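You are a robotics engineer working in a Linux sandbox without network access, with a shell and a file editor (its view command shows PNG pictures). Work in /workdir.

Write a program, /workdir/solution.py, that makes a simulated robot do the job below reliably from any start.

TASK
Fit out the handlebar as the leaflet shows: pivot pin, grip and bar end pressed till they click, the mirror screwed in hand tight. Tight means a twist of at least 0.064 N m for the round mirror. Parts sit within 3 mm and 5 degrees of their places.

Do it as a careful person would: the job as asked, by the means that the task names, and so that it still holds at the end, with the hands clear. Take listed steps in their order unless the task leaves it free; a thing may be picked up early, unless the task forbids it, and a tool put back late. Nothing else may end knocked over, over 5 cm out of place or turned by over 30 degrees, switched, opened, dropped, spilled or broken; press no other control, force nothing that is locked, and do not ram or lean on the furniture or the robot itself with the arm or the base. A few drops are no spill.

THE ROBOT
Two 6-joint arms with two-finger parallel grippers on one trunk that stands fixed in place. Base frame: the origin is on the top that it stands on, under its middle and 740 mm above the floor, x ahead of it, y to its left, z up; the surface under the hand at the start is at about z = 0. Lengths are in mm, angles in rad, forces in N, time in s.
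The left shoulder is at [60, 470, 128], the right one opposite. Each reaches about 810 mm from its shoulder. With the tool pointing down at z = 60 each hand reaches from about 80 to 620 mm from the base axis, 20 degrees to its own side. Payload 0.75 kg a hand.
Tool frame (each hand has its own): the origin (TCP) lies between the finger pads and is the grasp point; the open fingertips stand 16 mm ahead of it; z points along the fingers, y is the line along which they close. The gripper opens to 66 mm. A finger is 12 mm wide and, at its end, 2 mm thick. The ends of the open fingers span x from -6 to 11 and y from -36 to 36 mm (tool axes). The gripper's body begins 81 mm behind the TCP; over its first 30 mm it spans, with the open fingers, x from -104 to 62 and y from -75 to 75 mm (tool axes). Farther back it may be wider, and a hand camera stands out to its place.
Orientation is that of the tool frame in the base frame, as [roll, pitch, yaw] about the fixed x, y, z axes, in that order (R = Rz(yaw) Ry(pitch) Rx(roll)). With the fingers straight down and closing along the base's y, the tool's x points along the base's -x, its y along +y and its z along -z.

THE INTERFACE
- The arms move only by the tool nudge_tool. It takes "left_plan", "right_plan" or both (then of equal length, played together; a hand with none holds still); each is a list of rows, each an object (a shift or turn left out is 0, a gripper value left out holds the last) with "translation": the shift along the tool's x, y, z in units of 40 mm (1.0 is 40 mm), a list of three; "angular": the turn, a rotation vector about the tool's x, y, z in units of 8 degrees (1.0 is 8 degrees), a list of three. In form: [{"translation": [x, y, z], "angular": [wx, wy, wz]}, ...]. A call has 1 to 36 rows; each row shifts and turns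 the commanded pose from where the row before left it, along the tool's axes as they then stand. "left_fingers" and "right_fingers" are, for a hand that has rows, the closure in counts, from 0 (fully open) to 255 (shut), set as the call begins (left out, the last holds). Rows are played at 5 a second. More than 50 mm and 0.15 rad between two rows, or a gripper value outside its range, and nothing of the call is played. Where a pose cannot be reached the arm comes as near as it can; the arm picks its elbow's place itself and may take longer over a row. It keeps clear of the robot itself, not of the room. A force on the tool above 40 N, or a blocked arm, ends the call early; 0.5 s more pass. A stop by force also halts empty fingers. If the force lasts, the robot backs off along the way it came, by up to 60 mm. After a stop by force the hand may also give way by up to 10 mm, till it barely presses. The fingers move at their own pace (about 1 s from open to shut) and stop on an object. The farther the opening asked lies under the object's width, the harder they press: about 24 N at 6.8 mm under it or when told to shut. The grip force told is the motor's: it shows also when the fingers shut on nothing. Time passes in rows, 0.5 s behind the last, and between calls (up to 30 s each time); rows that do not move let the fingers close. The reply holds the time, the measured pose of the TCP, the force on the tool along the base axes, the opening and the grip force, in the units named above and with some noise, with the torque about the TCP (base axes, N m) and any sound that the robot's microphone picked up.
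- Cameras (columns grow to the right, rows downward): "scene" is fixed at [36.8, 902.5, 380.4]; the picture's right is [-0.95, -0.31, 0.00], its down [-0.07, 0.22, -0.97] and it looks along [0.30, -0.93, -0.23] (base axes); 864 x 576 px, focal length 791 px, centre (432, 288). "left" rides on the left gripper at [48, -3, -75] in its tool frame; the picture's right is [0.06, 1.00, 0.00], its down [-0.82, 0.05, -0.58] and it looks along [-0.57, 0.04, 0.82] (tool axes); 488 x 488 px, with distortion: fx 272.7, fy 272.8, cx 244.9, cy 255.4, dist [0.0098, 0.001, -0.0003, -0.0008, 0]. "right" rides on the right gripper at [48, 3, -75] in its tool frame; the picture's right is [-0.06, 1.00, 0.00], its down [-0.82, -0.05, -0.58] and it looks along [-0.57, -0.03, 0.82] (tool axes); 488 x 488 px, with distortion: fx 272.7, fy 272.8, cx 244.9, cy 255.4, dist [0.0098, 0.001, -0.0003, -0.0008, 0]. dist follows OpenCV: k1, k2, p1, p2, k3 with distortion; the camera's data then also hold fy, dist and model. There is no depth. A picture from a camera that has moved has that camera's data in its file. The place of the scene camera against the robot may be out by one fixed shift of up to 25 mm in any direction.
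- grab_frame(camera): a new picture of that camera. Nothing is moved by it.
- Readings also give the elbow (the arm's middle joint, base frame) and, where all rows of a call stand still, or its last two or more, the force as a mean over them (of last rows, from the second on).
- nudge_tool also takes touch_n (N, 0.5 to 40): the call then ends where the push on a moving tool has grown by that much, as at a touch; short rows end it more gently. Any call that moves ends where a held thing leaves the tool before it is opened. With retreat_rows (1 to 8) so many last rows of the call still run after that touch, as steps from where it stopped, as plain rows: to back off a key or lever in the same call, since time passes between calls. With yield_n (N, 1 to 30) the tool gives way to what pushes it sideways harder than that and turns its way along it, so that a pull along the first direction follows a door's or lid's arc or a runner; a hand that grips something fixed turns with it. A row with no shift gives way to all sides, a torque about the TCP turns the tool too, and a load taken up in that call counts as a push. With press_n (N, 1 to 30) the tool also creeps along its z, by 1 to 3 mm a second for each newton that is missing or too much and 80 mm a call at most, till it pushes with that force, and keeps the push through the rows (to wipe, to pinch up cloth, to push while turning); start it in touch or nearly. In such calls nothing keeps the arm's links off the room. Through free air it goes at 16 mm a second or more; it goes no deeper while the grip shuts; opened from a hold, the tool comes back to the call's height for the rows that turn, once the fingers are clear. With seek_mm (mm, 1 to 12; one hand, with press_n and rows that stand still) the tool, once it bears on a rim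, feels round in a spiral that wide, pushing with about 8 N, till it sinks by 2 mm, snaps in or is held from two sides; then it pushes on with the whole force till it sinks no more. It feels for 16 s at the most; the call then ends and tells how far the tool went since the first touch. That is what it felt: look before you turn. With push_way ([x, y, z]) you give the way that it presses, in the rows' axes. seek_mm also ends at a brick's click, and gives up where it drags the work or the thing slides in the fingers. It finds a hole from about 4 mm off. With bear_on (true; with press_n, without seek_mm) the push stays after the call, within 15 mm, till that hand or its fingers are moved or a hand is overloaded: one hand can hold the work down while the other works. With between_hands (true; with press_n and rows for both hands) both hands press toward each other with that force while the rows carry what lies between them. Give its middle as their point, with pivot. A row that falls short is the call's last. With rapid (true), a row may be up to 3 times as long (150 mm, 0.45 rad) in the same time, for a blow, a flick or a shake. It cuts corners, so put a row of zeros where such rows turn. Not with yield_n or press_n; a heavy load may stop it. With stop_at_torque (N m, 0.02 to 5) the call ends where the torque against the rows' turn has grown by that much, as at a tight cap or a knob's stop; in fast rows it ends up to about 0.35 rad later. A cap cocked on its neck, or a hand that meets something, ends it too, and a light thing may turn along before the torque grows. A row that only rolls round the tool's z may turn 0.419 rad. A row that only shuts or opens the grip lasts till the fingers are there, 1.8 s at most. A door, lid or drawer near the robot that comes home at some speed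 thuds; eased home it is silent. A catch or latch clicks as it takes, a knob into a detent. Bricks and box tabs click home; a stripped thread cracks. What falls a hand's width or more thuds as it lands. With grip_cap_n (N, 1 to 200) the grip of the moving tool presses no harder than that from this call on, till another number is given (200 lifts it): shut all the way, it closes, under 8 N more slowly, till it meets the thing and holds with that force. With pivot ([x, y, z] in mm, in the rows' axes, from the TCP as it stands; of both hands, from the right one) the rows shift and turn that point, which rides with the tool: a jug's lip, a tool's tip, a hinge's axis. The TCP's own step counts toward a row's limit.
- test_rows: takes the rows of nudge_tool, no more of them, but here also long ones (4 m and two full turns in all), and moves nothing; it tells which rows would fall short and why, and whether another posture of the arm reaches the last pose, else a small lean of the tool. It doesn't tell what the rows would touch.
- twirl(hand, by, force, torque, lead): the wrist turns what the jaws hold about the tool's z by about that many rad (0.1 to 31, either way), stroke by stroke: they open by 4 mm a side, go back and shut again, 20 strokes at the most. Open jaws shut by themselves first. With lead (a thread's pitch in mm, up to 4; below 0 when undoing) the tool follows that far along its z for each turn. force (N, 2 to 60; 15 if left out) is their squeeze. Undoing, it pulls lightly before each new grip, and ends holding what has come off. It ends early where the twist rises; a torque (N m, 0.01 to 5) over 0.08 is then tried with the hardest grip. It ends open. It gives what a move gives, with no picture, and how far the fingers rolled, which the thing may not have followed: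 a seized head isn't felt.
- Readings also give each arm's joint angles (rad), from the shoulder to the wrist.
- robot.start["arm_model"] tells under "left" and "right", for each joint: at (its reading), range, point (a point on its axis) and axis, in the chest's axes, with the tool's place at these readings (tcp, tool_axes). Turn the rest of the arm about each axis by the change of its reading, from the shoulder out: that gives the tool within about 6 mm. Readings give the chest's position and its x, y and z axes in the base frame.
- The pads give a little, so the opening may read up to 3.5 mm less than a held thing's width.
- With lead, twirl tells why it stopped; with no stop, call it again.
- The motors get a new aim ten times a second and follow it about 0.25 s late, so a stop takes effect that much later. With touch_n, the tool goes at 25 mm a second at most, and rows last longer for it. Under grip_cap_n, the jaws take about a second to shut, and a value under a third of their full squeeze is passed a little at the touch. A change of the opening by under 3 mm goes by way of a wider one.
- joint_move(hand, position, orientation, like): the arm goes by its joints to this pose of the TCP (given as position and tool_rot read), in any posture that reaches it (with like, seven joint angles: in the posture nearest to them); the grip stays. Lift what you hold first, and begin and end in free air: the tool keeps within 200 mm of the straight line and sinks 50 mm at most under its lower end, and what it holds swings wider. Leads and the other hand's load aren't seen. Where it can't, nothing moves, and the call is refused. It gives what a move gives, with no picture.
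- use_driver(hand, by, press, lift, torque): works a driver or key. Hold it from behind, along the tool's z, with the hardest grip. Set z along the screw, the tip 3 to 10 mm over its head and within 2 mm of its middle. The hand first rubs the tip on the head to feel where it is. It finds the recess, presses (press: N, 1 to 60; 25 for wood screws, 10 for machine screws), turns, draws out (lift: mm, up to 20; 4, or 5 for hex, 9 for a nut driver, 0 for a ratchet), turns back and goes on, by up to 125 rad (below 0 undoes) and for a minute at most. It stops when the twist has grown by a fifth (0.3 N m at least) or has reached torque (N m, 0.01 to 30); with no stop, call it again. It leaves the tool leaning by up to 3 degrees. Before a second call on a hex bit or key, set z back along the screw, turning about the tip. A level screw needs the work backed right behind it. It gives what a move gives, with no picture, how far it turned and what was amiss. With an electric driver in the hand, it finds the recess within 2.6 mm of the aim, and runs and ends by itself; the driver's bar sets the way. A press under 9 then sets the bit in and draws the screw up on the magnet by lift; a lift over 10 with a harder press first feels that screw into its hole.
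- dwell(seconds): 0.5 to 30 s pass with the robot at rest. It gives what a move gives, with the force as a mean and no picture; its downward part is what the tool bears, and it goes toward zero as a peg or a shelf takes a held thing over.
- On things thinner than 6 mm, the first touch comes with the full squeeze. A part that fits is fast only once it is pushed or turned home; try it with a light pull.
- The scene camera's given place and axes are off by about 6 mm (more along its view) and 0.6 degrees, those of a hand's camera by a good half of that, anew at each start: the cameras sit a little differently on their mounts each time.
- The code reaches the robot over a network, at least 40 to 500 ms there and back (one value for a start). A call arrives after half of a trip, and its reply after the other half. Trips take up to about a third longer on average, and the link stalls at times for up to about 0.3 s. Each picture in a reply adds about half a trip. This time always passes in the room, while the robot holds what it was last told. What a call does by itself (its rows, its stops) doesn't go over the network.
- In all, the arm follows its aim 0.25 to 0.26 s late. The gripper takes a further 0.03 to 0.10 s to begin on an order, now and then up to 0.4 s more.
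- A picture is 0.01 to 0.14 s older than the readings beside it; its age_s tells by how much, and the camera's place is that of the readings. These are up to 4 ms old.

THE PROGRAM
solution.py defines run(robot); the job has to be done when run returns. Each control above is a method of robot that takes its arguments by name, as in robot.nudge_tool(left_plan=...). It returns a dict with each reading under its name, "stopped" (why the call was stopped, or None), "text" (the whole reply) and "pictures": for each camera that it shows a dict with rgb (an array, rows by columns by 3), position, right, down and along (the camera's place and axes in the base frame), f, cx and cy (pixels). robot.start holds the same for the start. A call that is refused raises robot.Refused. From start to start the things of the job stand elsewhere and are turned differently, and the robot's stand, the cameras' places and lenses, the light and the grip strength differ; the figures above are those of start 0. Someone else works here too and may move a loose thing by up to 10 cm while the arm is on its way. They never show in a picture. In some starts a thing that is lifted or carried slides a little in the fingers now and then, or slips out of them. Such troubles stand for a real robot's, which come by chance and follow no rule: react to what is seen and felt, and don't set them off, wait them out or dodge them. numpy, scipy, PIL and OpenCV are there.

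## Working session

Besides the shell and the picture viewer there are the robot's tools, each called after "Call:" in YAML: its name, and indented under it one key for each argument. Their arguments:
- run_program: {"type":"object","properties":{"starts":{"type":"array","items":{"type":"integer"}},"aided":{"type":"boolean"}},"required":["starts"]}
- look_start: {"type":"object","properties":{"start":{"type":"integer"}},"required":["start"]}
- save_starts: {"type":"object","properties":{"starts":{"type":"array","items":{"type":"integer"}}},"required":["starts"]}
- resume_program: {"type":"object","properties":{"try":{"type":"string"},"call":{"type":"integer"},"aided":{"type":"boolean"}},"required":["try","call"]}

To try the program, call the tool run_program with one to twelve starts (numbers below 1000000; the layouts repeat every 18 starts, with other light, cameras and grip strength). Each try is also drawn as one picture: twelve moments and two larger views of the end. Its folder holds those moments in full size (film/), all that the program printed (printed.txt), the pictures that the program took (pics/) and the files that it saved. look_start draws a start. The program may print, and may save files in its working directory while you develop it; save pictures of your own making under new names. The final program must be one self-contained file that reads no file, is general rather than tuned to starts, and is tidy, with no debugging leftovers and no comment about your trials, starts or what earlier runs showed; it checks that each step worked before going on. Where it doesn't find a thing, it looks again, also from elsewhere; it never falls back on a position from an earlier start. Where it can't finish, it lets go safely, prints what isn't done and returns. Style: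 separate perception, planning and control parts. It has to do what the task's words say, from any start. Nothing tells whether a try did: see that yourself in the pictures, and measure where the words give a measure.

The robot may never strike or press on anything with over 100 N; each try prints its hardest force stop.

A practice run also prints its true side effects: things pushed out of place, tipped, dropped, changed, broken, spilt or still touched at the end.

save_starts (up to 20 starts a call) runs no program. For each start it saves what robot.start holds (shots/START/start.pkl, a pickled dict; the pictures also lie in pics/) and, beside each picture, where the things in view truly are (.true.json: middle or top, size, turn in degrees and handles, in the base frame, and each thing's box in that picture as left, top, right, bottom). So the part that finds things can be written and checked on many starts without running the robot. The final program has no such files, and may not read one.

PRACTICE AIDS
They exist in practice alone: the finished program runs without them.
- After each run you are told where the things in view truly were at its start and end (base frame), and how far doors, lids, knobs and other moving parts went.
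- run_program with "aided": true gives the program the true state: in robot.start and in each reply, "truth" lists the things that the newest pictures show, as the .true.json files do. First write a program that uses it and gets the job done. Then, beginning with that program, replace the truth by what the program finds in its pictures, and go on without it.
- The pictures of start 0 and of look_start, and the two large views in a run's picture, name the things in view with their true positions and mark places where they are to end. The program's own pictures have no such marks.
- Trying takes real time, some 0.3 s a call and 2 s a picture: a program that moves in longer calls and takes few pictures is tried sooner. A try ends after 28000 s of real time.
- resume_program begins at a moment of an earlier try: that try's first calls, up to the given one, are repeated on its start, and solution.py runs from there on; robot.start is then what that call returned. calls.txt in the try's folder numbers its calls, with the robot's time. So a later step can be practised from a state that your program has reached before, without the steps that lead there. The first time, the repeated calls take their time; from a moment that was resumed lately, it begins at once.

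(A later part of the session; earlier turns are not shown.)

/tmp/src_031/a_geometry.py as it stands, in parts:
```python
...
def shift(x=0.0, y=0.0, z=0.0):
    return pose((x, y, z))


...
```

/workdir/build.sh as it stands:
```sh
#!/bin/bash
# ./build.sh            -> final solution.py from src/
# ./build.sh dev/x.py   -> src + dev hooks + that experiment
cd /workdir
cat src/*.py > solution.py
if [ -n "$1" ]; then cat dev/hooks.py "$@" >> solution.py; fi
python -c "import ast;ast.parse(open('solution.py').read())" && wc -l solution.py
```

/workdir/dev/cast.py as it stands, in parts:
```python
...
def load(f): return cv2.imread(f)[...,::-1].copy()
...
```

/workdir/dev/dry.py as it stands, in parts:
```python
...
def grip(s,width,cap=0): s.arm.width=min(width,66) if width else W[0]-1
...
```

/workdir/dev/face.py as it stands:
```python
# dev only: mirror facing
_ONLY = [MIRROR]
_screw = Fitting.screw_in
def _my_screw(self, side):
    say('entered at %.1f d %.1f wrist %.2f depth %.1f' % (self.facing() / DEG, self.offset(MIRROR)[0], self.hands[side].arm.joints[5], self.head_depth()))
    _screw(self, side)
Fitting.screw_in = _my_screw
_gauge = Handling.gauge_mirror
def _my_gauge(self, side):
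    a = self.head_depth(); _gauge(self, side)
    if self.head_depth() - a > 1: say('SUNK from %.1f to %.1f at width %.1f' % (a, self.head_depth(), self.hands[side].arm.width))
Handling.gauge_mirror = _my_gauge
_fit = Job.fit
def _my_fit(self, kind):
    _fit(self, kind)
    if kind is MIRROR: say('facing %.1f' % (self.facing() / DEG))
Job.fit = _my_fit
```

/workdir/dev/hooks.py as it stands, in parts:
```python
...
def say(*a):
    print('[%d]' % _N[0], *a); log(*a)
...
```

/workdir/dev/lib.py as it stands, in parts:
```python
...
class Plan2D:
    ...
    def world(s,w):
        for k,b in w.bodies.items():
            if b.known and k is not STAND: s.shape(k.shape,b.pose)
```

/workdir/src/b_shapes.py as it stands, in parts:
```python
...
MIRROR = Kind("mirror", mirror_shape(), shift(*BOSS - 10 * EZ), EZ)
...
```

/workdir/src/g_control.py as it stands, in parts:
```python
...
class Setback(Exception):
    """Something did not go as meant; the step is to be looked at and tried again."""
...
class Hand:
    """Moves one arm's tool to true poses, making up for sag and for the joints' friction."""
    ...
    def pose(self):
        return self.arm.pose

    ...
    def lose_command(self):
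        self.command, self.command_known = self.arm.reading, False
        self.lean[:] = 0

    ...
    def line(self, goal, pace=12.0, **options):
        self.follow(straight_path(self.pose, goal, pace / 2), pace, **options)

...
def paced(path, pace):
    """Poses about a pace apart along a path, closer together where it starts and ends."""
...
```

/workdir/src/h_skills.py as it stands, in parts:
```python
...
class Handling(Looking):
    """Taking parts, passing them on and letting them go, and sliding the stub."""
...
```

Call:
run_program:
  starts: [64,65,66,67,68,69,70,71,72,73,74,75]

```text
start 64: the program ran to its end; ended at 389 s after 200 calls; force stops 0; side effects: none; picture: runs/034_start64/film.png
truly, at the start (base frame, mm): handlebar stub middle [328.0, -48.0, 57.0], turned -90.0 degrees; brake lever middle [141.0, 172.0, 6.0], turned -70.0 degrees; blue thrust ring middle [181.0, -341.0, 30.0], turned -35.0 degrees; throttle tube middle [271.0, -372.0, 31.0], turned -53.0 degrees; pivot pin middle [453.0, 64.0, 17.0], turned 176.0 degrees; hand grip middle [351.0, -343.0, 35.0], turned 118.0 degrees; red bar end middle [215.0, -437.0, 29.0], turned 110.0 degrees; round mirror middle [387.0, 296.0, 95.0], turned -89.0 degrees; grip board middle [290.0, -365.0, 12.0], turned -70.0 degrees; lever board middle [301.0, 294.0, 17.0], turned -89.0 degrees; teal t-shirt middle [213.0, 732.0, 40.0], its own corners (two of the hem, then the upper outer ends) [[278.0, 752.0, 6.0], [266.0, 762.0, 6.0], [298.0, 727.0, 5.0], [249.0, 847.0, 44.0]], the middle of its top edge [165.0, 764.0, 80.0], 12% lying open; washing basket middle [343.0, 734.0, 43.0], turned -90.0 degrees; teal t-shirt middle [465.0, 742.0, 38.0], its own corners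 (two of the hem, then the upper outer ends) [[337.0, 791.0, 6.0], [407.0, 634.0, 6.0], [484.0, 661.0, 18.0], [428.0, 795.0, 5.0]], the middle of its top edge [508.0, 660.0, 8.0], 13% lying open
truly, at the end (base frame, mm): handlebar stub middle [270.0, -10.0, 57.0], turned -92.0 degrees; brake lever middle [141.0, 172.0, 6.0], turned -70.0 degrees; blue thrust ring middle [181.0, -341.0, 30.0], turned -35.0 degrees; throttle tube middle [271.0, -372.0, 31.0], turned -53.0 degrees; pivot pin middle [453.0, 64.0, 17.0], turned 176.0 degrees; hand grip middle [351.0, -343.0, 35.0], turned 118.0 degrees; red bar end middle [215.0, -437.0, 29.0], turned 110.0 degrees; round mirror middle [274.0, 64.0, 185.0], turned -92.0 degrees; grip board middle [290.0, -365.0, 12.0], turned -70.0 degrees; lever board middle [301.0, 294.0, 17.0], turned -89.0 degrees; washing basket middle [343.0, 734.0, 43.0], turned -90.0 degrees
[77] entered at -0.1 d 4.9 wrist 0.53 depth 1.8
[198] facing 0.0
The handlebar is fitted out.

start 65: the program ran to its end; ended at 426 s after 210 calls; force stops 0; side effects: none; picture: runs/034_start65/film.png
truly, at the start (base frame, mm): handlebar stub middle [199.0, -15.0, 57.0], turned -75.0 degrees; brake lever middle [339.0, 272.0, 15.0], turned -161.0 degrees; blue thrust ring middle [266.0, -268.0, 30.0], turned -45.0 degrees; throttle tube middle [349.0, -315.0, 31.0], turned -64.0 degrees; pivot pin middle [237.0, 235.0, 17.0], turned -148.0 degrees; hand grip middle [433.0, -301.0, 35.0], turned 107.0 degrees; red bar end middle [282.0, -369.0, 29.0], turned 99.0 degrees; round mirror middle [452.0, 353.0, 95.0], turned -79.0 degrees; grip board middle [369.0, -312.0, 12.0], turned -81.0 degrees; lever board middle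 [367.0, 338.0, 17.0], turned -79.0 degrees; handlebar leaflet middle [660.0, 25.0, 133.0], turned -87.0 degrees
truly, at the end (base frame, mm): handlebar stub middle [246.0, -4.0, 57.0], turned -86.0 degrees; brake lever middle [339.0, 272.0, 15.0], turned -161.0 degrees; blue thrust ring middle [266.0, -268.0, 30.0], turned -45.0 degrees; throttle tube middle [349.0, -315.0, 31.0], turned -64.0 degrees; pivot pin middle [237.0, 235.0, 17.0], turned -148.0 degrees; hand grip middle [433.0, -301.0, 35.0], turned 107.0 degrees; red bar end middle [282.0, -369.0, 29.0], turned 99.0 degrees; round mirror middle [242.0, 70.0, 185.0], turned -86.0 degrees; lever board middle [367.0, 338.0, 17.0], turned -79.0 degrees; grip board middle [369.0, -312.0, 12.0], turned -81.0 degrees
[95] entered at 0.0 d 5.7 wrist 0.43 depth 5.1
[208] facing 0.9
The handlebar is fitted out.

start 66: the program ran to its end; ended at 504 s after 218 calls; force stops 0; side effects: none; picture: runs/034_start66/film.png
truly, at the start (base frame, mm): handlebar stub middle [350.0, -8.0, 57.0], turned 95.0 degrees; brake lever middle [255.0, 261.0, 15.0], turned -24.0 degrees; blue thrust ring middle [178.0, -352.0, 30.0], turned -42.0 degrees; throttle tube middle [265.0, -394.0, 31.0], turned -60.0 degrees; hand grip middle [347.0, -375.0, 35.0], turned 111.0 degrees; red bar end middle [200.0, -452.0, 29.0], turned 102.0 degrees; round mirror middle [387.0, 295.0, 95.0], turned -92.0 degrees; grip board middle [284.0, -390.0, 12.0], turned -78.0 degrees; lever board middle [301.0, 298.0, 17.0], turned -92.0 degrees; teal t-shirt middle [213.0, 732.0, 40.0], its own corners (two of the hem, then the upper outer ends) [[278.0, 752.0, 6.0], [266.0, 762.0, 6.0], [298.0, 727.0, 5.0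], [249.0, 847.0, 44.0]], the middle of its top edge [165.0, 764.0, 80.0], 12% lying open; washing basket middle [343.0, 734.0, 43.0], turned -90.0 degrees; teal t-shirt middle [465.0, 742.0, 38.0], its own corners (two of the hem, then the upper outer ends) [[337.0, 791.0, 6.0], [407.0, 634.0, 6.0], [484.0, 661.0, 18.0], [428.0, 795.0, 5.0]], the middle of its top edge [508.0, 660.0, 8.0], 13% lying open
truly, at the end (base frame, mm): handlebar stub middle [265.0, -3.0, 57.0], turned -98.0 degrees; brake lever middle [255.0, 261.0, 15.0], turned -24.0 degrees; blue thrust ring middle [178.0, -352.0, 30.0], turned -42.0 degrees; throttle tube middle [265.0, -394.0, 31.0], turned -60.0 degrees; pivot pin middle [175.0, 131.0, 17.0], turned -22.0 degrees; hand grip middle [347.0, -375.0, 35.0], turned 111.0 degrees; red bar end middle [200.0, -452.0, 29.0], turned 102.0 degrees; round mirror middle [277.0, 70.0, 185.0], turned -98.0 degrees; grip board middle [284.0, -390.0, 12.0], turned -78.0 degrees; lever board middle [301.0, 298.0, 17.0], turned -92.0 degrees; teal t-shirt middle [213.0, 732.0, 40.0], its own corners (two of the hem, then the upper outer ends) [[278.0, 752.0, 6.0], [266.0, 762.0, 6.0], [298.0, 727.0, 5.0], [249.0, 847.0, 44.0]], the middle of its top edge [165.0, 764.0, 80.0], 12% lying open; washing basket middle [343.0, 734.0, 43.0], turned -90.0 degrees
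[102] entered at -0.0 d 5.3 wrist 0.65 depth 5.5
[216] facing 0.5
The handlebar is fitted out.

start 67: the program ran to its end; ended at 398 s after 199 calls; force stops 0; side effects: none; picture: runs/034_start67/film.png
truly, at the start (base frame, mm): handlebar stub middle [297.0, -26.0, 57.0], turned -136.0 degrees; brake lever middle [198.0, 349.0, 14.0], turned 67.0 degrees; blue thrust ring middle [181.0, -261.0, 30.0], turned -52.0 degrees; throttle tube middle [259.0, -317.0, 31.0], turned -70.0 degrees; pivot pin middle [355.0, 140.0, 17.0], turned -8.0 degrees; hand grip middle [344.0, -312.0, 35.0], turned 101.0 degrees; red bar end middle [186.0, -363.0, 29.0], turned 93.0 degrees; round mirror middle [374.0, 311.0, 95.0], turned -81.0 degrees; grip board middle [279.0, -316.0, 12.0], turned -87.0 degrees; lever board middle [289.0, 299.0, 17.0], turned -81.0 degrees; handlebar leaflet middle [630.0, 67.0, 133.0], turned -90.0 degrees
truly, at the end (base frame, mm): handlebar stub middle [254.0, -12.0, 57.0], turned -86.0 degrees; brake lever middle [198.0, 349.0, 14.0], turned 67.0 degrees; blue thrust ring middle [181.0, -261.0, 30.0], turned -52.0 degrees; throttle tube middle [259.0, -317.0, 31.0], turned -70.0 degrees; pivot pin middle [355.0, 140.0, 17.0], turned -8.0 degrees; hand grip middle [344.0, -312.0, 35.0], turned 101.0 degrees; red bar end middle [186.0, -363.0, 29.0], turned 93.0 degrees; round mirror middle [250.0, 62.0, 185.0], turned -87.0 degrees; grip board middle [279.0, -316.0, 12.0], turned -87.0 degrees; lever board middle [289.0, 299.0, 17.0], turned -81.0 degrees; teal t-shirt middle [213.0, 732.0, 40.0], its own corners (two of the hem, then the upper outer ends) [[278.0, 752.0, 6.0], [266.0, 762.0, 6.0], [298.0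, 727.0, 5.0], [249.0, 847.0, 44.0]], the middle of its top edge [165.0, 764.0, 80.0], 12% lying open; washing basket middle [343.0, 734.0, 43.0], turned -90.0 degrees
[77] entered at 0.7 d 4.9 wrist 0.38 depth 6.6
[197] facing -0.3
The handlebar is fitted out.

start 68: the program ran to its end; ended at 414 s after 201 calls; force stops 0; side effects: none; picture: runs/034_start68/film.png
truly, at the start (base frame, mm): handlebar stub middle [273.0, -34.0, 57.0], turned -140.0 degrees; brake lever middle [190.0, 301.0, 14.0], turned 133.0 degrees; blue thrust ring middle [197.0, -340.0, 30.0], turned -53.0 degrees; throttle tube middle [273.0, -398.0, 31.0], turned -72.0 degrees; hand grip middle [358.0, -396.0, 35.0], turned 99.0 degrees; red bar end middle [199.0, -442.0, 29.0], turned 91.0 degrees; round mirror middle [403.0, 282.0, 95.0], turned -88.0 degrees; grip board middle [293.0, -398.0, 12.0], turned -89.0 degrees; lever board middle [317.0, 279.0, 17.0], turned -88.0 degrees; handlebar leaflet middle [579.0, -122.0, 133.0], turned -91.0 degrees; teal t-shirt middle [213.0, 732.0, 40.0], its own corners (two of the hem, then the upper outer ends) [[278.0, 752.0, 6.0], [266.0, 762.0, 6.0], [298.0, 727.0, 5.0], [249.0, 847.0, 44.0]], the middle of its top edge [165.0, 764.0, 80.0], 12% lying open; washing basket middle [343.0, 734.0, 43.0], turned -90.0 degrees; teal t-shirt middle [465.0, 742.0, 38.0], its own corners (two of the hem, then the upper outer ends) [[337.0, 791.0, 6.0], [407.0, 634.0, 6.0], [484.0, 661.0, 18.0], [428.0, 795.0, 5.0]], the middle of its top edge [508.0, 660.0, 8.0], 13% lying open
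truly, at the end (base frame, mm): handlebar stub middle [254.0, -11.0, 57.0], turned -89.0 degrees; brake lever middle [190.0, 301.0, 14.0], turned 133.0 degrees; blue thrust ring middle [197.0, -340.0, 30.0], turned -53.0 degrees; throttle tube middle [273.0, -398.0, 31.0], turned -72.0 degrees; hand grip middle [358.0, -396.0, 35.0], turned 99.0 degrees; red bar end middle [199.0, -442.0, 29.0], turned 91.0 degrees; round mirror middle [254.0, 63.0, 185.0], turned -89.0 degrees; grip board middle [293.0, -398.0, 12.0], turned -89.0 degrees; lever board middle [317.0, 279.0, 17.0], turned -88.0 degrees; handlebar leaflet middle [579.0, -122.0, 133.0], turned -91.0 degrees; teal t-shirt middle [213.0, 732.0, 40.0], its own corners (two of the hem, then the upper outer ends) [[278.0, 752.0, 6.0], [266.0, 762.0, 6.0], [298.0, 727.0, 5.0], [249.0, 847.0, 44.0]], the middle of its top edge [165.0, 764.0, 80.0], 12% lying open; washing basket middle [343.0, 734.0, 43.0], turned -90.0 degrees
[79] entered at 0.0 d 4.7 wrist 0.39 depth 2.0
[199] facing 0.1
The handlebar is fitted out.

start 69: the program ran to its end; ended at 420 s after 205 calls; force stops 0; side effects: none; picture: runs/034_start69/film.png
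truly, at the start (base frame, mm): handlebar stub middle [359.0, -52.0, 57.0], turned -32.0 degrees; brake lever middle [392.0, 400.0, 15.0], turned -91.0 degrees; blue thrust ring middle [257.0, -254.0, 30.0], turned -63.0 degrees; throttle tube middle [322.0, -324.0, 31.0], turned -81.0 degrees; pivot pin middle [263.0, 365.0, 26.0], turned 121.0 degrees; hand grip middle [406.0, -336.0, 35.0], turned 90.0 degrees; red bar end middle [242.0, -355.0, 29.0], turned 81.0 degrees; round mirror middle [443.0, 308.0, 95.0], turned -111.0 degrees; grip board middle [342.0, -328.0, 12.0], turned -99.0 degrees; lever board middle [362.0, 339.0, 17.0], turned -111.0 degrees; handlebar leaflet middle [651.0, -53.0, 133.0], turned -92.0 degrees
truly, at the end (base frame, mm): handlebar stub middle [252.0, -19.0, 57.0], turned -87.0 degrees; brake lever middle [392.0, 400.0, 15.0], turned -91.0 degrees; blue thrust ring middle [257.0, -254.0, 30.0], turned -63.0 degrees; throttle tube middle [322.0, -324.0, 31.0], turned -81.0 degrees; pivot pin middle [263.0, 366.0, 26.0], turned 121.0 degrees; hand grip middle [406.0, -336.0, 35.0], turned 90.0 degrees; red bar end middle [242.0, -355.0, 29.0], turned 81.0 degrees; round mirror middle [249.0, 55.0, 185.0], turned -88.0 degrees; grip board middle [342.0, -328.0, 12.0], turned -99.0 degrees; lever board middle [362.0, 339.0, 17.0], turned -111.0 degrees
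[83] entered at 0.3 d 5.1 wrist 0.37 depth 10.2
[203] facing -0.9
The handlebar is fitted out.

start 70: the program ran to its end; ended at 523 s after 240 calls; force stops 0; side effects: none; picture: runs/034_start70/film.png
truly, at the start (base frame, mm): handlebar stub middle [234.0, -5.0, 57.0], turned 165.0 degrees; brake lever middle [300.0, 422.0, 15.0], turned 167.0 degrees; blue thrust ring middle [138.0, -237.0, 30.0], turned -42.0 degrees; throttle tube middle [224.0, -278.0, 31.0], turned -60.0 degrees; pivot pin middle [365.0, 231.0, 26.0], turned 126.0 degrees; hand grip middle [307.0, -259.0, 35.0], turned 111.0 degrees; red bar end middle [160.0, -336.0, 29.0], turned 103.0 degrees; round mirror middle [373.0, 310.0, 95.0], turned -100.0 degrees; lever board middle [288.0, 325.0, 17.0], turned -100.0 degrees; grip board middle [244.0, -274.0, 12.0], turned -77.0 degrees; teal t-shirt middle [415.0, 792.0, 38.0], its own corners (two of the hem, then the upper outer ends) [[287.0, 841.0, 6.0], [357.0, 684.0, 6.0], [434.0, 711.0, 18.0], [378.0, 845.0, 5.0]], the middle of its top edge [458.0, 710.0, 8.0], 13% lying open; washing basket middle [293.0, 784.0, 43.0], turned -90.0 degrees
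truly, at the end (base frame, mm): handlebar stub middle [246.0, 11.0, 57.0], turned -83.0 degrees; brake lever middle [300.0, 422.0, 15.0], turned 167.0 degrees; blue thrust ring middle [138.0, -237.0, 30.0], turned -42.0 degrees; throttle tube middle [224.0, -278.0, 31.0], turned -60.0 degrees; pivot pin middle [365.0, 231.0, 26.0], turned 126.0 degrees; hand grip middle [307.0, -259.0, 35.0], turned 111.0 degrees; red bar end middle [160.0, -336.0, 29.0], turned 103.0 degrees; round mirror middle [238.0, 84.0, 185.0], turned -83.0 degrees; lever board middle [288.0, 325.0, 17.0], turned -100.0 degrees; grip board middle [244.0, -274.0, 12.0], turned -77.0 degrees
[124] entered at 0.1 d 5.2 wrist 0.33 depth 5.0
[238] facing -0.1
The handlebar is fitted out.

start 71: the program ran to its end; ended at 474 s after 219 calls; force stops 0; side effects: none; picture: runs/034_start71/film.png
truly, at the start (base frame, mm): handlebar stub middle [233.0, -33.0, 57.0], turned -53.0 degrees; brake lever middle [413.0, 140.0, 11.0], turned -86.0 degrees; blue thrust ring middle [231.0, -294.0, 30.0], turned -55.0 degrees; throttle tube middle [306.0, -354.0, 31.0], turned -73.0 degrees; pivot pin middle [140.0, 273.0, 17.0], turned -117.0 degrees; hand grip middle [391.0, -354.0, 35.0], turned 98.0 degrees; red bar end middle [231.0, -396.0, 29.0], turned 90.0 degrees; round mirror middle [415.0, 307.0, 95.0], turned -89.0 degrees; grip board middle [326.0, -355.0, 12.0], turned -90.0 degrees; lever board middle [329.0, 305.0, 17.0], turned -89.0 degrees; handlebar leaflet middle [599.0, -90.0, 133.0], turned -95.0 degrees; teal t-shirt middle [213.0, 782.0, 40.0], its own corners (two of the hem, then the upper outer ends) [[278.0, 802.0, 6.0], [266.0, 812.0, 6.0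], [298.0, 777.0, 5.0], [249.0, 897.0, 44.0]], the middle of its top edge [165.0, 814.0, 80.0], 12% lying open; washing basket middle [343.0, 784.0, 43.0], turned -90.0 degrees
truly, at the end (base frame, mm): handlebar stub middle [250.0, -8.0, 57.0], turned -88.0 degrees; brake lever middle [413.0, 140.0, 11.0], turned -86.0 degrees; blue thrust ring middle [231.0, -294.0, 30.0], turned -55.0 degrees; throttle tube middle [306.0, -354.0, 31.0], turned -73.0 degrees; pivot pin middle [140.0, 273.0, 17.0], turned -117.0 degrees; hand grip middle [391.0, -354.0, 35.0], turned 98.0 degrees; red bar end middle [231.0, -396.0, 29.0], turned 90.0 degrees; round mirror middle [249.0, 66.0, 185.0], turned -88.0 degrees; grip board middle [326.0, -355.0, 12.0], turned -90.0 degrees; lever board middle [329.0, 305.0, 17.0], turned -89.0 degrees
[96] entered at -0.2 d 4.9 wrist 0.50 depth 10.6
[217] facing -0.2
The handlebar is fitted out.

start 72: the program ran to its end; ended at 476 s after 227 calls; force stops 0; side effects: none; picture: runs/034_start72/film.png
truly, at the start (base frame, mm): handlebar stub middle [308.0, -34.0, 57.0], turned 89.0 degrees; brake lever middle [171.0, 174.0, 6.0], turned 118.0 degrees; blue thrust ring middle [230.0, -299.0, 30.0], turned -61.0 degrees; throttle tube middle [297.0, -367.0, 31.0], turned -80.0 degrees; pivot pin middle [323.0, 168.0, 17.0], turned 3.0 degrees; hand grip middle [381.0, -376.0, 35.0], turned 91.0 degrees; red bar end middle [217.0, -400.0, 29.0], turned 83.0 degrees; round mirror middle [384.0, 302.0, 95.0], turned -77.0 degrees; grip board middle [317.0, -370.0, 12.0], turned -97.0 degrees; lever board middle [300.0, 283.0, 17.0], turned -77.0 degrees; teal t-shirt middle [465.0, 742.0, 38.0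], its own corners (two of the hem, then the upper outer ends) [[337.0, 791.0, 6.0], [407.0, 634.0, 6.0], [484.0, 661.0, 18.0], [428.0, 795.0, 5.0]], the middle of its top edge [508.0, 660.0, 8.0], 13% lying open; washing basket middle [343.0, 734.0, 43.0], turned -90.0 degrees; teal t-shirt middle [213.0, 732.0, 40.0], its own corners (two of the hem, then the upper outer ends) [[278.0, 752.0, 6.0], [266.0, 762.0, 6.0], [298.0, 727.0, 5.0], [249.0, 847.0, 44.0]], the middle of its top edge [165.0, 764.0, 80.0], 12% lying open
truly, at the end (base frame, mm): handlebar stub middle [259.0, -39.0, 57.0], turned -74.0 degrees; brake lever middle [171.0, 174.0, 6.0], turned 118.0 degrees; blue thrust ring middle [230.0, -299.0, 30.0], turned -61.0 degrees; throttle tube middle [297.0, -367.0, 31.0], turned -80.0 degrees; pivot pin middle [323.0, 168.0, 17.0], turned 3.0 degrees; hand grip middle [381.0, -376.0, 35.0], turned 91.0 degrees; red bar end middle [217.0, -400.0, 29.0], turned 83.0 degrees; round mirror middle [239.0, 33.0, 185.0], turned -74.0 degrees; grip board middle [317.0, -370.0, 12.0], turned -97.0 degrees; lever board middle [300.0, 284.0, 17.0], turned -77.0 degrees; teal t-shirt middle [213.0, 732.0, 40.0], its own corners (two of the hem, then the upper outer ends) [[278.0, 752.0, 6.0], [266.0, 762.0, 6.0], [298.0, 727.0, 5.0], [249.0, 847.0, 44.0]], the middle of its top edge [165.0, 764.0, 80.0], 12% lying open; washing basket middle [343.0, 734.0, 43.0], turned -90.0 degrees
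[105] entered at 0.2 d 4.8 wrist 0.09 depth 5.2
[225] facing -0.7
The handlebar is fitted out.

start 73: the program ran to its end; ended at 427 s after 205 calls; force stops 0; side effects: none; picture: runs/034_start73/film.png
truly, at the start (base frame, mm): handlebar stub middle [270.0, -20.0, 57.0], turned 126.0 degrees; brake lever middle [154.0, 292.0, 12.0], turned 21.0 degrees; blue thrust ring middle [199.0, -270.0, 30.0], turned -62.0 degrees; throttle tube middle [265.0, -340.0, 31.0], turned -81.0 degrees; pivot pin middle [300.0, 403.0, 26.0], turned 30.0 degrees; hand grip middle [349.0, -351.0, 35.0], turned 90.0 degrees; red bar end middle [185.0, -371.0, 29.0], turned 82.0 degrees; round mirror middle [342.0, 315.0, 95.0], turned -84.0 degrees; grip board middle [285.0, -343.0, 12.0], turned -98.0 degrees; lever board middle [257.0, 305.0, 17.0], turned -84.0 degrees; washing basket middle [293.0, 784.0, 43.0], turned -90.0 degrees; teal t-shirt middle [415.0, 792.0, 38.0], its own corners (two of the hem, then the upper outer ends) [[287.0, 841.0, 6.0], [357.0, 684.0, 6.0], [434.0, 711.0, 18.0], [378.0, 845.0, 5.0]], the middle of its top edge [458.0, 710.0, 8.0], 13% lying open; handlebar leaflet middle [556.0, 44.0, 133.0], turned -85.0 degrees; teal t-shirt middle [163.0, 782.0, 40.0], its own corners (two of the hem, then the upper outer ends) [[228.0, 802.0, 6.0], [216.0, 812.0, 6.0], [248.0, 777.0, 5.0], [199.0, 897.0, 44.0]], the middle of its top edge [115.0, 814.0, 80.0], 12% lying open
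truly, at the end (base frame, mm): handlebar stub middle [255.0, -4.0, 57.0], turned -101.0 degrees; brake lever middle [154.0, 292.0, 12.0], turned 21.0 degrees; blue thrust ring middle [199.0, -270.0, 30.0], turned -62.0 degrees; throttle tube middle [265.0, -340.0, 31.0], turned -81.0 degrees; pivot pin middle [300.0, 403.0, 26.0], turned 30.0 degrees; hand grip middle [349.0, -351.0, 35.0], turned 90.0 degrees; red bar end middle [185.0, -371.0, 29.0], turned 82.0 degrees; round mirror middle [270.0, 69.0, 185.0], turned -101.0 degrees; grip board middle [285.0, -343.0, 12.0], turned -98.0 degrees; lever board middle [257.0, 305.0, 17.0], turned -84.0 degrees
[89] entered at -0.1 d 4.9 wrist 0.63 depth 5.1
[203] facing 0.6
The handlebar is fitted out.

start 74: the program ran to its end; ended at 475 s after 226 calls; force stops 0; side effects: none; picture: runs/034_start74/film.png
truly, at the start (base frame, mm): handlebar stub middle [389.0, -33.0, 57.0], turned -172.0 degrees; brake lever middle [231.0, 328.0, 12.0], turned 179.0 degrees; blue thrust ring middle [303.0, -232.0, 30.0], turned -73.0 degrees; throttle tube middle [355.0, -312.0, 31.0], turned -91.0 degrees; pivot pin middle [267.0, 144.0, 17.0], turned -106.0 degrees; hand grip middle [436.0, -338.0, 35.0], turned 80.0 degrees; red bar end middle [271.0, -329.0, 29.0], turned 72.0 degrees; round mirror middle [462.0, 322.0, 95.0], turned -93.0 degrees; grip board middle [374.0, -319.0, 12.0], turned -108.0 degrees; lever board middle [376.0, 326.0, 17.0], turned -93.0 degrees; handlebar leaflet middle [668.0, 3.0, 133.0], turned -88.0 degrees
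truly, at the end (base frame, mm): handlebar stub middle [244.0, -17.0, 57.0], turned -85.0 degrees; brake lever middle [231.0, 328.0, 12.0], turned 179.0 degrees; blue thrust ring middle [303.0, -232.0, 30.0], turned -73.0 degrees; throttle tube middle [355.0, -312.0, 31.0], turned -91.0 degrees; pivot pin middle [267.0, 144.0, 17.0], turned -106.0 degrees; hand grip middle [436.0, -338.0, 35.0], turned 80.0 degrees; red bar end middle [271.0, -329.0, 29.0], turned 72.0 degrees; round mirror middle [239.0, 57.0, 185.0], turned -85.0 degrees; lever board middle [376.0, 326.0, 17.0], turned -93.0 degrees; grip board middle [374.0, -319.0, 12.0], turned -108.0 degrees
[110] entered at 0.4 d 4.7 wrist 0.34 depth 5.5
[224] facing 1.0
The handlebar is fitted out.

start 75: the program ran to its end; ended at 445 s after 211 calls; force stops 0; side effects: none; picture: runs/034_start75/film.png
truly, at the start (base frame, mm): handlebar stub middle [291.0, -20.0, 57.0], turned -164.0 degrees; brake lever middle [160.0, 159.0, 6.0], turned -169.0 degrees; blue thrust ring middle [229.0, -300.0, 30.0], turned -50.0 degrees; throttle tube middle [309.0, -353.0, 31.0], turned -68.0 degrees; pivot pin middle [193.0, 236.0, 17.0], turned -119.0 degrees; hand grip middle [393.0, -345.0, 35.0], turned 103.0 degrees; red bar end middle [237.0, -402.0, 29.0], turned 95.0 degrees; round mirror middle [415.0, 339.0, 95.0], turned -84.0 degrees; grip board middle [329.0, -352.0, 12.0], turned -85.0 degrees; handlebar leaflet middle [598.0, 33.0, 133.0], turned -90.0 degrees; lever board middle [329.0, 330.0, 17.0], turned -84.0 degrees
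truly, at the end (base frame, mm): handlebar stub middle [257.0, -21.0, 57.0], turned -89.0 degrees; brake lever middle [160.0, 159.0, 6.0], turned -169.0 degrees; blue thrust ring middle [229.0, -300.0, 30.0], turned -50.0 degrees; throttle tube middle [309.0, -353.0, 31.0], turned -68.0 degrees; pivot pin middle [193.0, 236.0, 17.0], turned -119.0 degrees; hand grip middle [393.0, -345.0, 35.0], turned 103.0 degrees; red bar end middle [237.0, -402.0, 29.0], turned 95.0 degrees; round mirror middle [256.0, 53.0, 185.0], turned -89.0 degrees; lever board middle [329.0, 330.0, 17.0], turned -84.0 degrees; grip board middle [329.0, -352.0, 12.0], turned -85.0 degrees
[96] entered at 0.4 d 5.1 wrist 0.35 depth 6.0
[209] facing 0.3
The handlebar is fitted out.
```

```bash
cd /workdir; cp -r src /tmp/src_034; cat dev/drops.py; sed -n 20,60p src/e_detect.py
```

```text
# dev only: lets go of some parts on the way, once each, to practise the recovery
_PLAN = {}
_travel = Hand.travel
def _my_travel(self, path):
    w = self.rig.world
    if not _PLAN:
        seed = int(abs(self.rig.robot.start['right_position'][0] * 1e3 + self.rig.robot.start['left_position'][1] * 77 + int(self.rig.robot.start['pictures']['left']['rgb'].sum())))
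        r = np.random.default_rng(seed)
        _PLAN.update({k: None for k in PARTS}); pool = _ONLY or PARTS
        for i in r.permutation(len(pool))[:_DROPS]: _PLAN[pool[i]] = r.choice([0, 0, 0, r.uniform(.05, _FAR)]), r.normal(size=3) * (_ASIDE, _ASIDE, 0)
        log('DROP PLAN', {k.name: v for k, v in _PLAN.items()})
    for k in PARTS:
        if w[k].parent is self.arm and _PLAN[k] is not None:
            (share, aside), _PLAN[k] = _PLAN[k], None
            if share: p = paced([self.pose, *path], 10); _travel(self, p[:int(share * len(p)) + 1])
            else: self.line(shift(*aside) @ self.pose)
            say('DROP', k.name, 'share %.2f at' % share, w[k].pose[:3, 3].round())
            self.grip(min(self.arm.width + 14, OPEN))
            if k is MIRROR: self.line(self.pose @ shift(z=-15))
            self.grip(0); self.lose_command()
            raise Setback('let go on purpose')
    _travel(self, path)
Hand.travel = _my_travel
_DROPS = 3; _FAR = .4; _ASIDE = 4
        return carried(doubts, self.pose)


def lying(height, turn=np.eye(4), centre=(0, 0, 0), height_doubt=6.0, tilt_doubt=8.0, steady=True):
    return Rest(shift(z=height) @ turn @ shift(*-np.array(centre)), height, height_doubt, tilt_doubt, steady=steady)


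def upright(height, level, turn=np.eye(4), height_doubt=BOARD_TOP / 2, tilt_doubt=0.5, steady=False):
    return Rest(shift(z=height + BOARD_TOP / 2) @ turn, level + BOARD_TOP / 2, height_doubt, tilt_doubt, 0, steady)


RESTS = {STUB: [Rest(np.eye(4), 14)], LEVER_BOARD: [Rest(np.eye(4), BOARD_TOP)],
         GRIP_BOARD: [Rest(np.eye(4), BOARD_TOP)], LEAFLET: [Rest(np.eye(4), 5, swing=0.6)],
         LEVER: [lying(height, spin(EX, roll * DEG), (73, 14, 0), doubt, (2 * doubt, 5), roll != 14)
                 for height, roll, doubt in ((10, 0, 5), (21, 14, 4), (14, 180, 7))],
         PIN: [upright(16.5, 29), lying(9, spin(EY, 84 * DEG)), upright(16.5, 8, spin(EX, np.pi))],
         RING: [upright(2.5, 4, spin(EY, -np.pi / 2), 6, 12, steady=True), lying(26, steady=False),
                lying(20, spin(EY, -35 * DEG), tilt_doubt=18, steady=False)],
         TUBE: [lying(23), upright(59.5, 5, spin(EY, -np.pi / 2))],
         GRIP: [lying(27), upright(59, 5, spin(EY, -np.pi / 2))],
         PLUG: [lying(22, tilt_doubt=10), upright(28, 18, spin(EY, np.pi / 2))],
         MIRROR: [lying(11, spin(EX, side * np.pi / 2), (0, 0, 90)) for side in (-1, 1)]}


@functools.lru_cache(maxsize=None)
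def appearance(kind):
    """A thing's shape with the parts that belong on it."""
    return kind.shape + [Piece(place(where, piece.points), piece.paint, piece.trust, piece.crease.any())
                         for part, (board, where) in HOLDERS.items() if board is kind for piece in part.shape]


@functools.lru_cache(maxsize=None)
def slices(kind, rest):
    """The outline from above and the paint of each piece that lies near a rest's level, lowest first."""
    if kind is LEAFLET:
        return [(np.array([[0, -210], [40, -210], [40, 210], [0, 210]]), "paper")]
    found = []
    for piece in appearance(kind):
        points = place(rest.pose, piece.points)
        low, high = points[:, 2].min(), points[:, 2].max()
        if piece.paint and low < rest.level + 12 and (high < rest.level + 60 or not rest.swing):
```

```bash
cd /workdir; cat > dev/sink.py <<'E'
# dev only: takes the mirror higher than believed, or lets it fall, to practise the recovery
import json as _json
_V = []; _BLIND = [False]
def _variant(robot):
    if not _V:
        c = next(t['centre'] for t in robot.start['truth'] if t['name'] == 'handlebar stub')
        def centre(n):
            for f in ('scene', 'left', 'right'):
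                for t in _json.load(open('/workdir/shots/%d/pics/000_%s.true.json' % (n, f)))['things']:
                    if t['name'] == 'handlebar stub': return t['centre']
            return [0, 0, 0]
        n = min(range(18), key=lambda n: np.linalg.norm(np.array(centre(n)) - c))
        _V.extend([[('S', 20), ('S', 31), ('T', 22), ('T', 30), ('D', 0), ('D', .3)][n % 6], False]); say('VARIANT', _V[0])
    return _V[0]
_hov = Handling.hover
def _my_hover(self, side, kind, options):
    hold = _hov(self, side, kind, options); v, s = _variant(self.rig.robot)
    if kind is MIRROR and v in 'ST' and not _V[1]:
        _V[1] = True; _BLIND[0] = v == 'T'; self.world[kind].local = self.world[kind].local @ shift(z=s)
    return hold
Handling.hover = _my_hover
_g2 = Handling.gauge_mirror
Handling.gauge_mirror = lambda self, side: None if _BLIND[0] else _g2(self, side)
_travel = Hand.travel
def _my_travel(self, path):
    w = self.rig.world; v, s = _variant(self.rig.robot)
    if w[MIRROR].parent is self.arm:
        _BLIND[0] = False
        if v == 'D' and not _V[1]:
            _V[1] = True
            if s: p = paced([self.pose, *path], 10); _travel(self, p[:int(s * len(p)) + 1])
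            else: self.line(shift(-14, -10, 0) @ self.pose)
            say('DROP at', w[MIRROR].pose[:3, 3].round())
            self.grip(self.arm.width + 14); self.line(self.pose @ shift(z=-15)); self.grip(0); self.lose_command()
            raise Setback('let go on purpose')
    _travel(self, path)
Hand.travel = _my_travel
E
./build.sh dev/full.py dev/face.py dev/sink.py
```

```text
3004 solution.py
```

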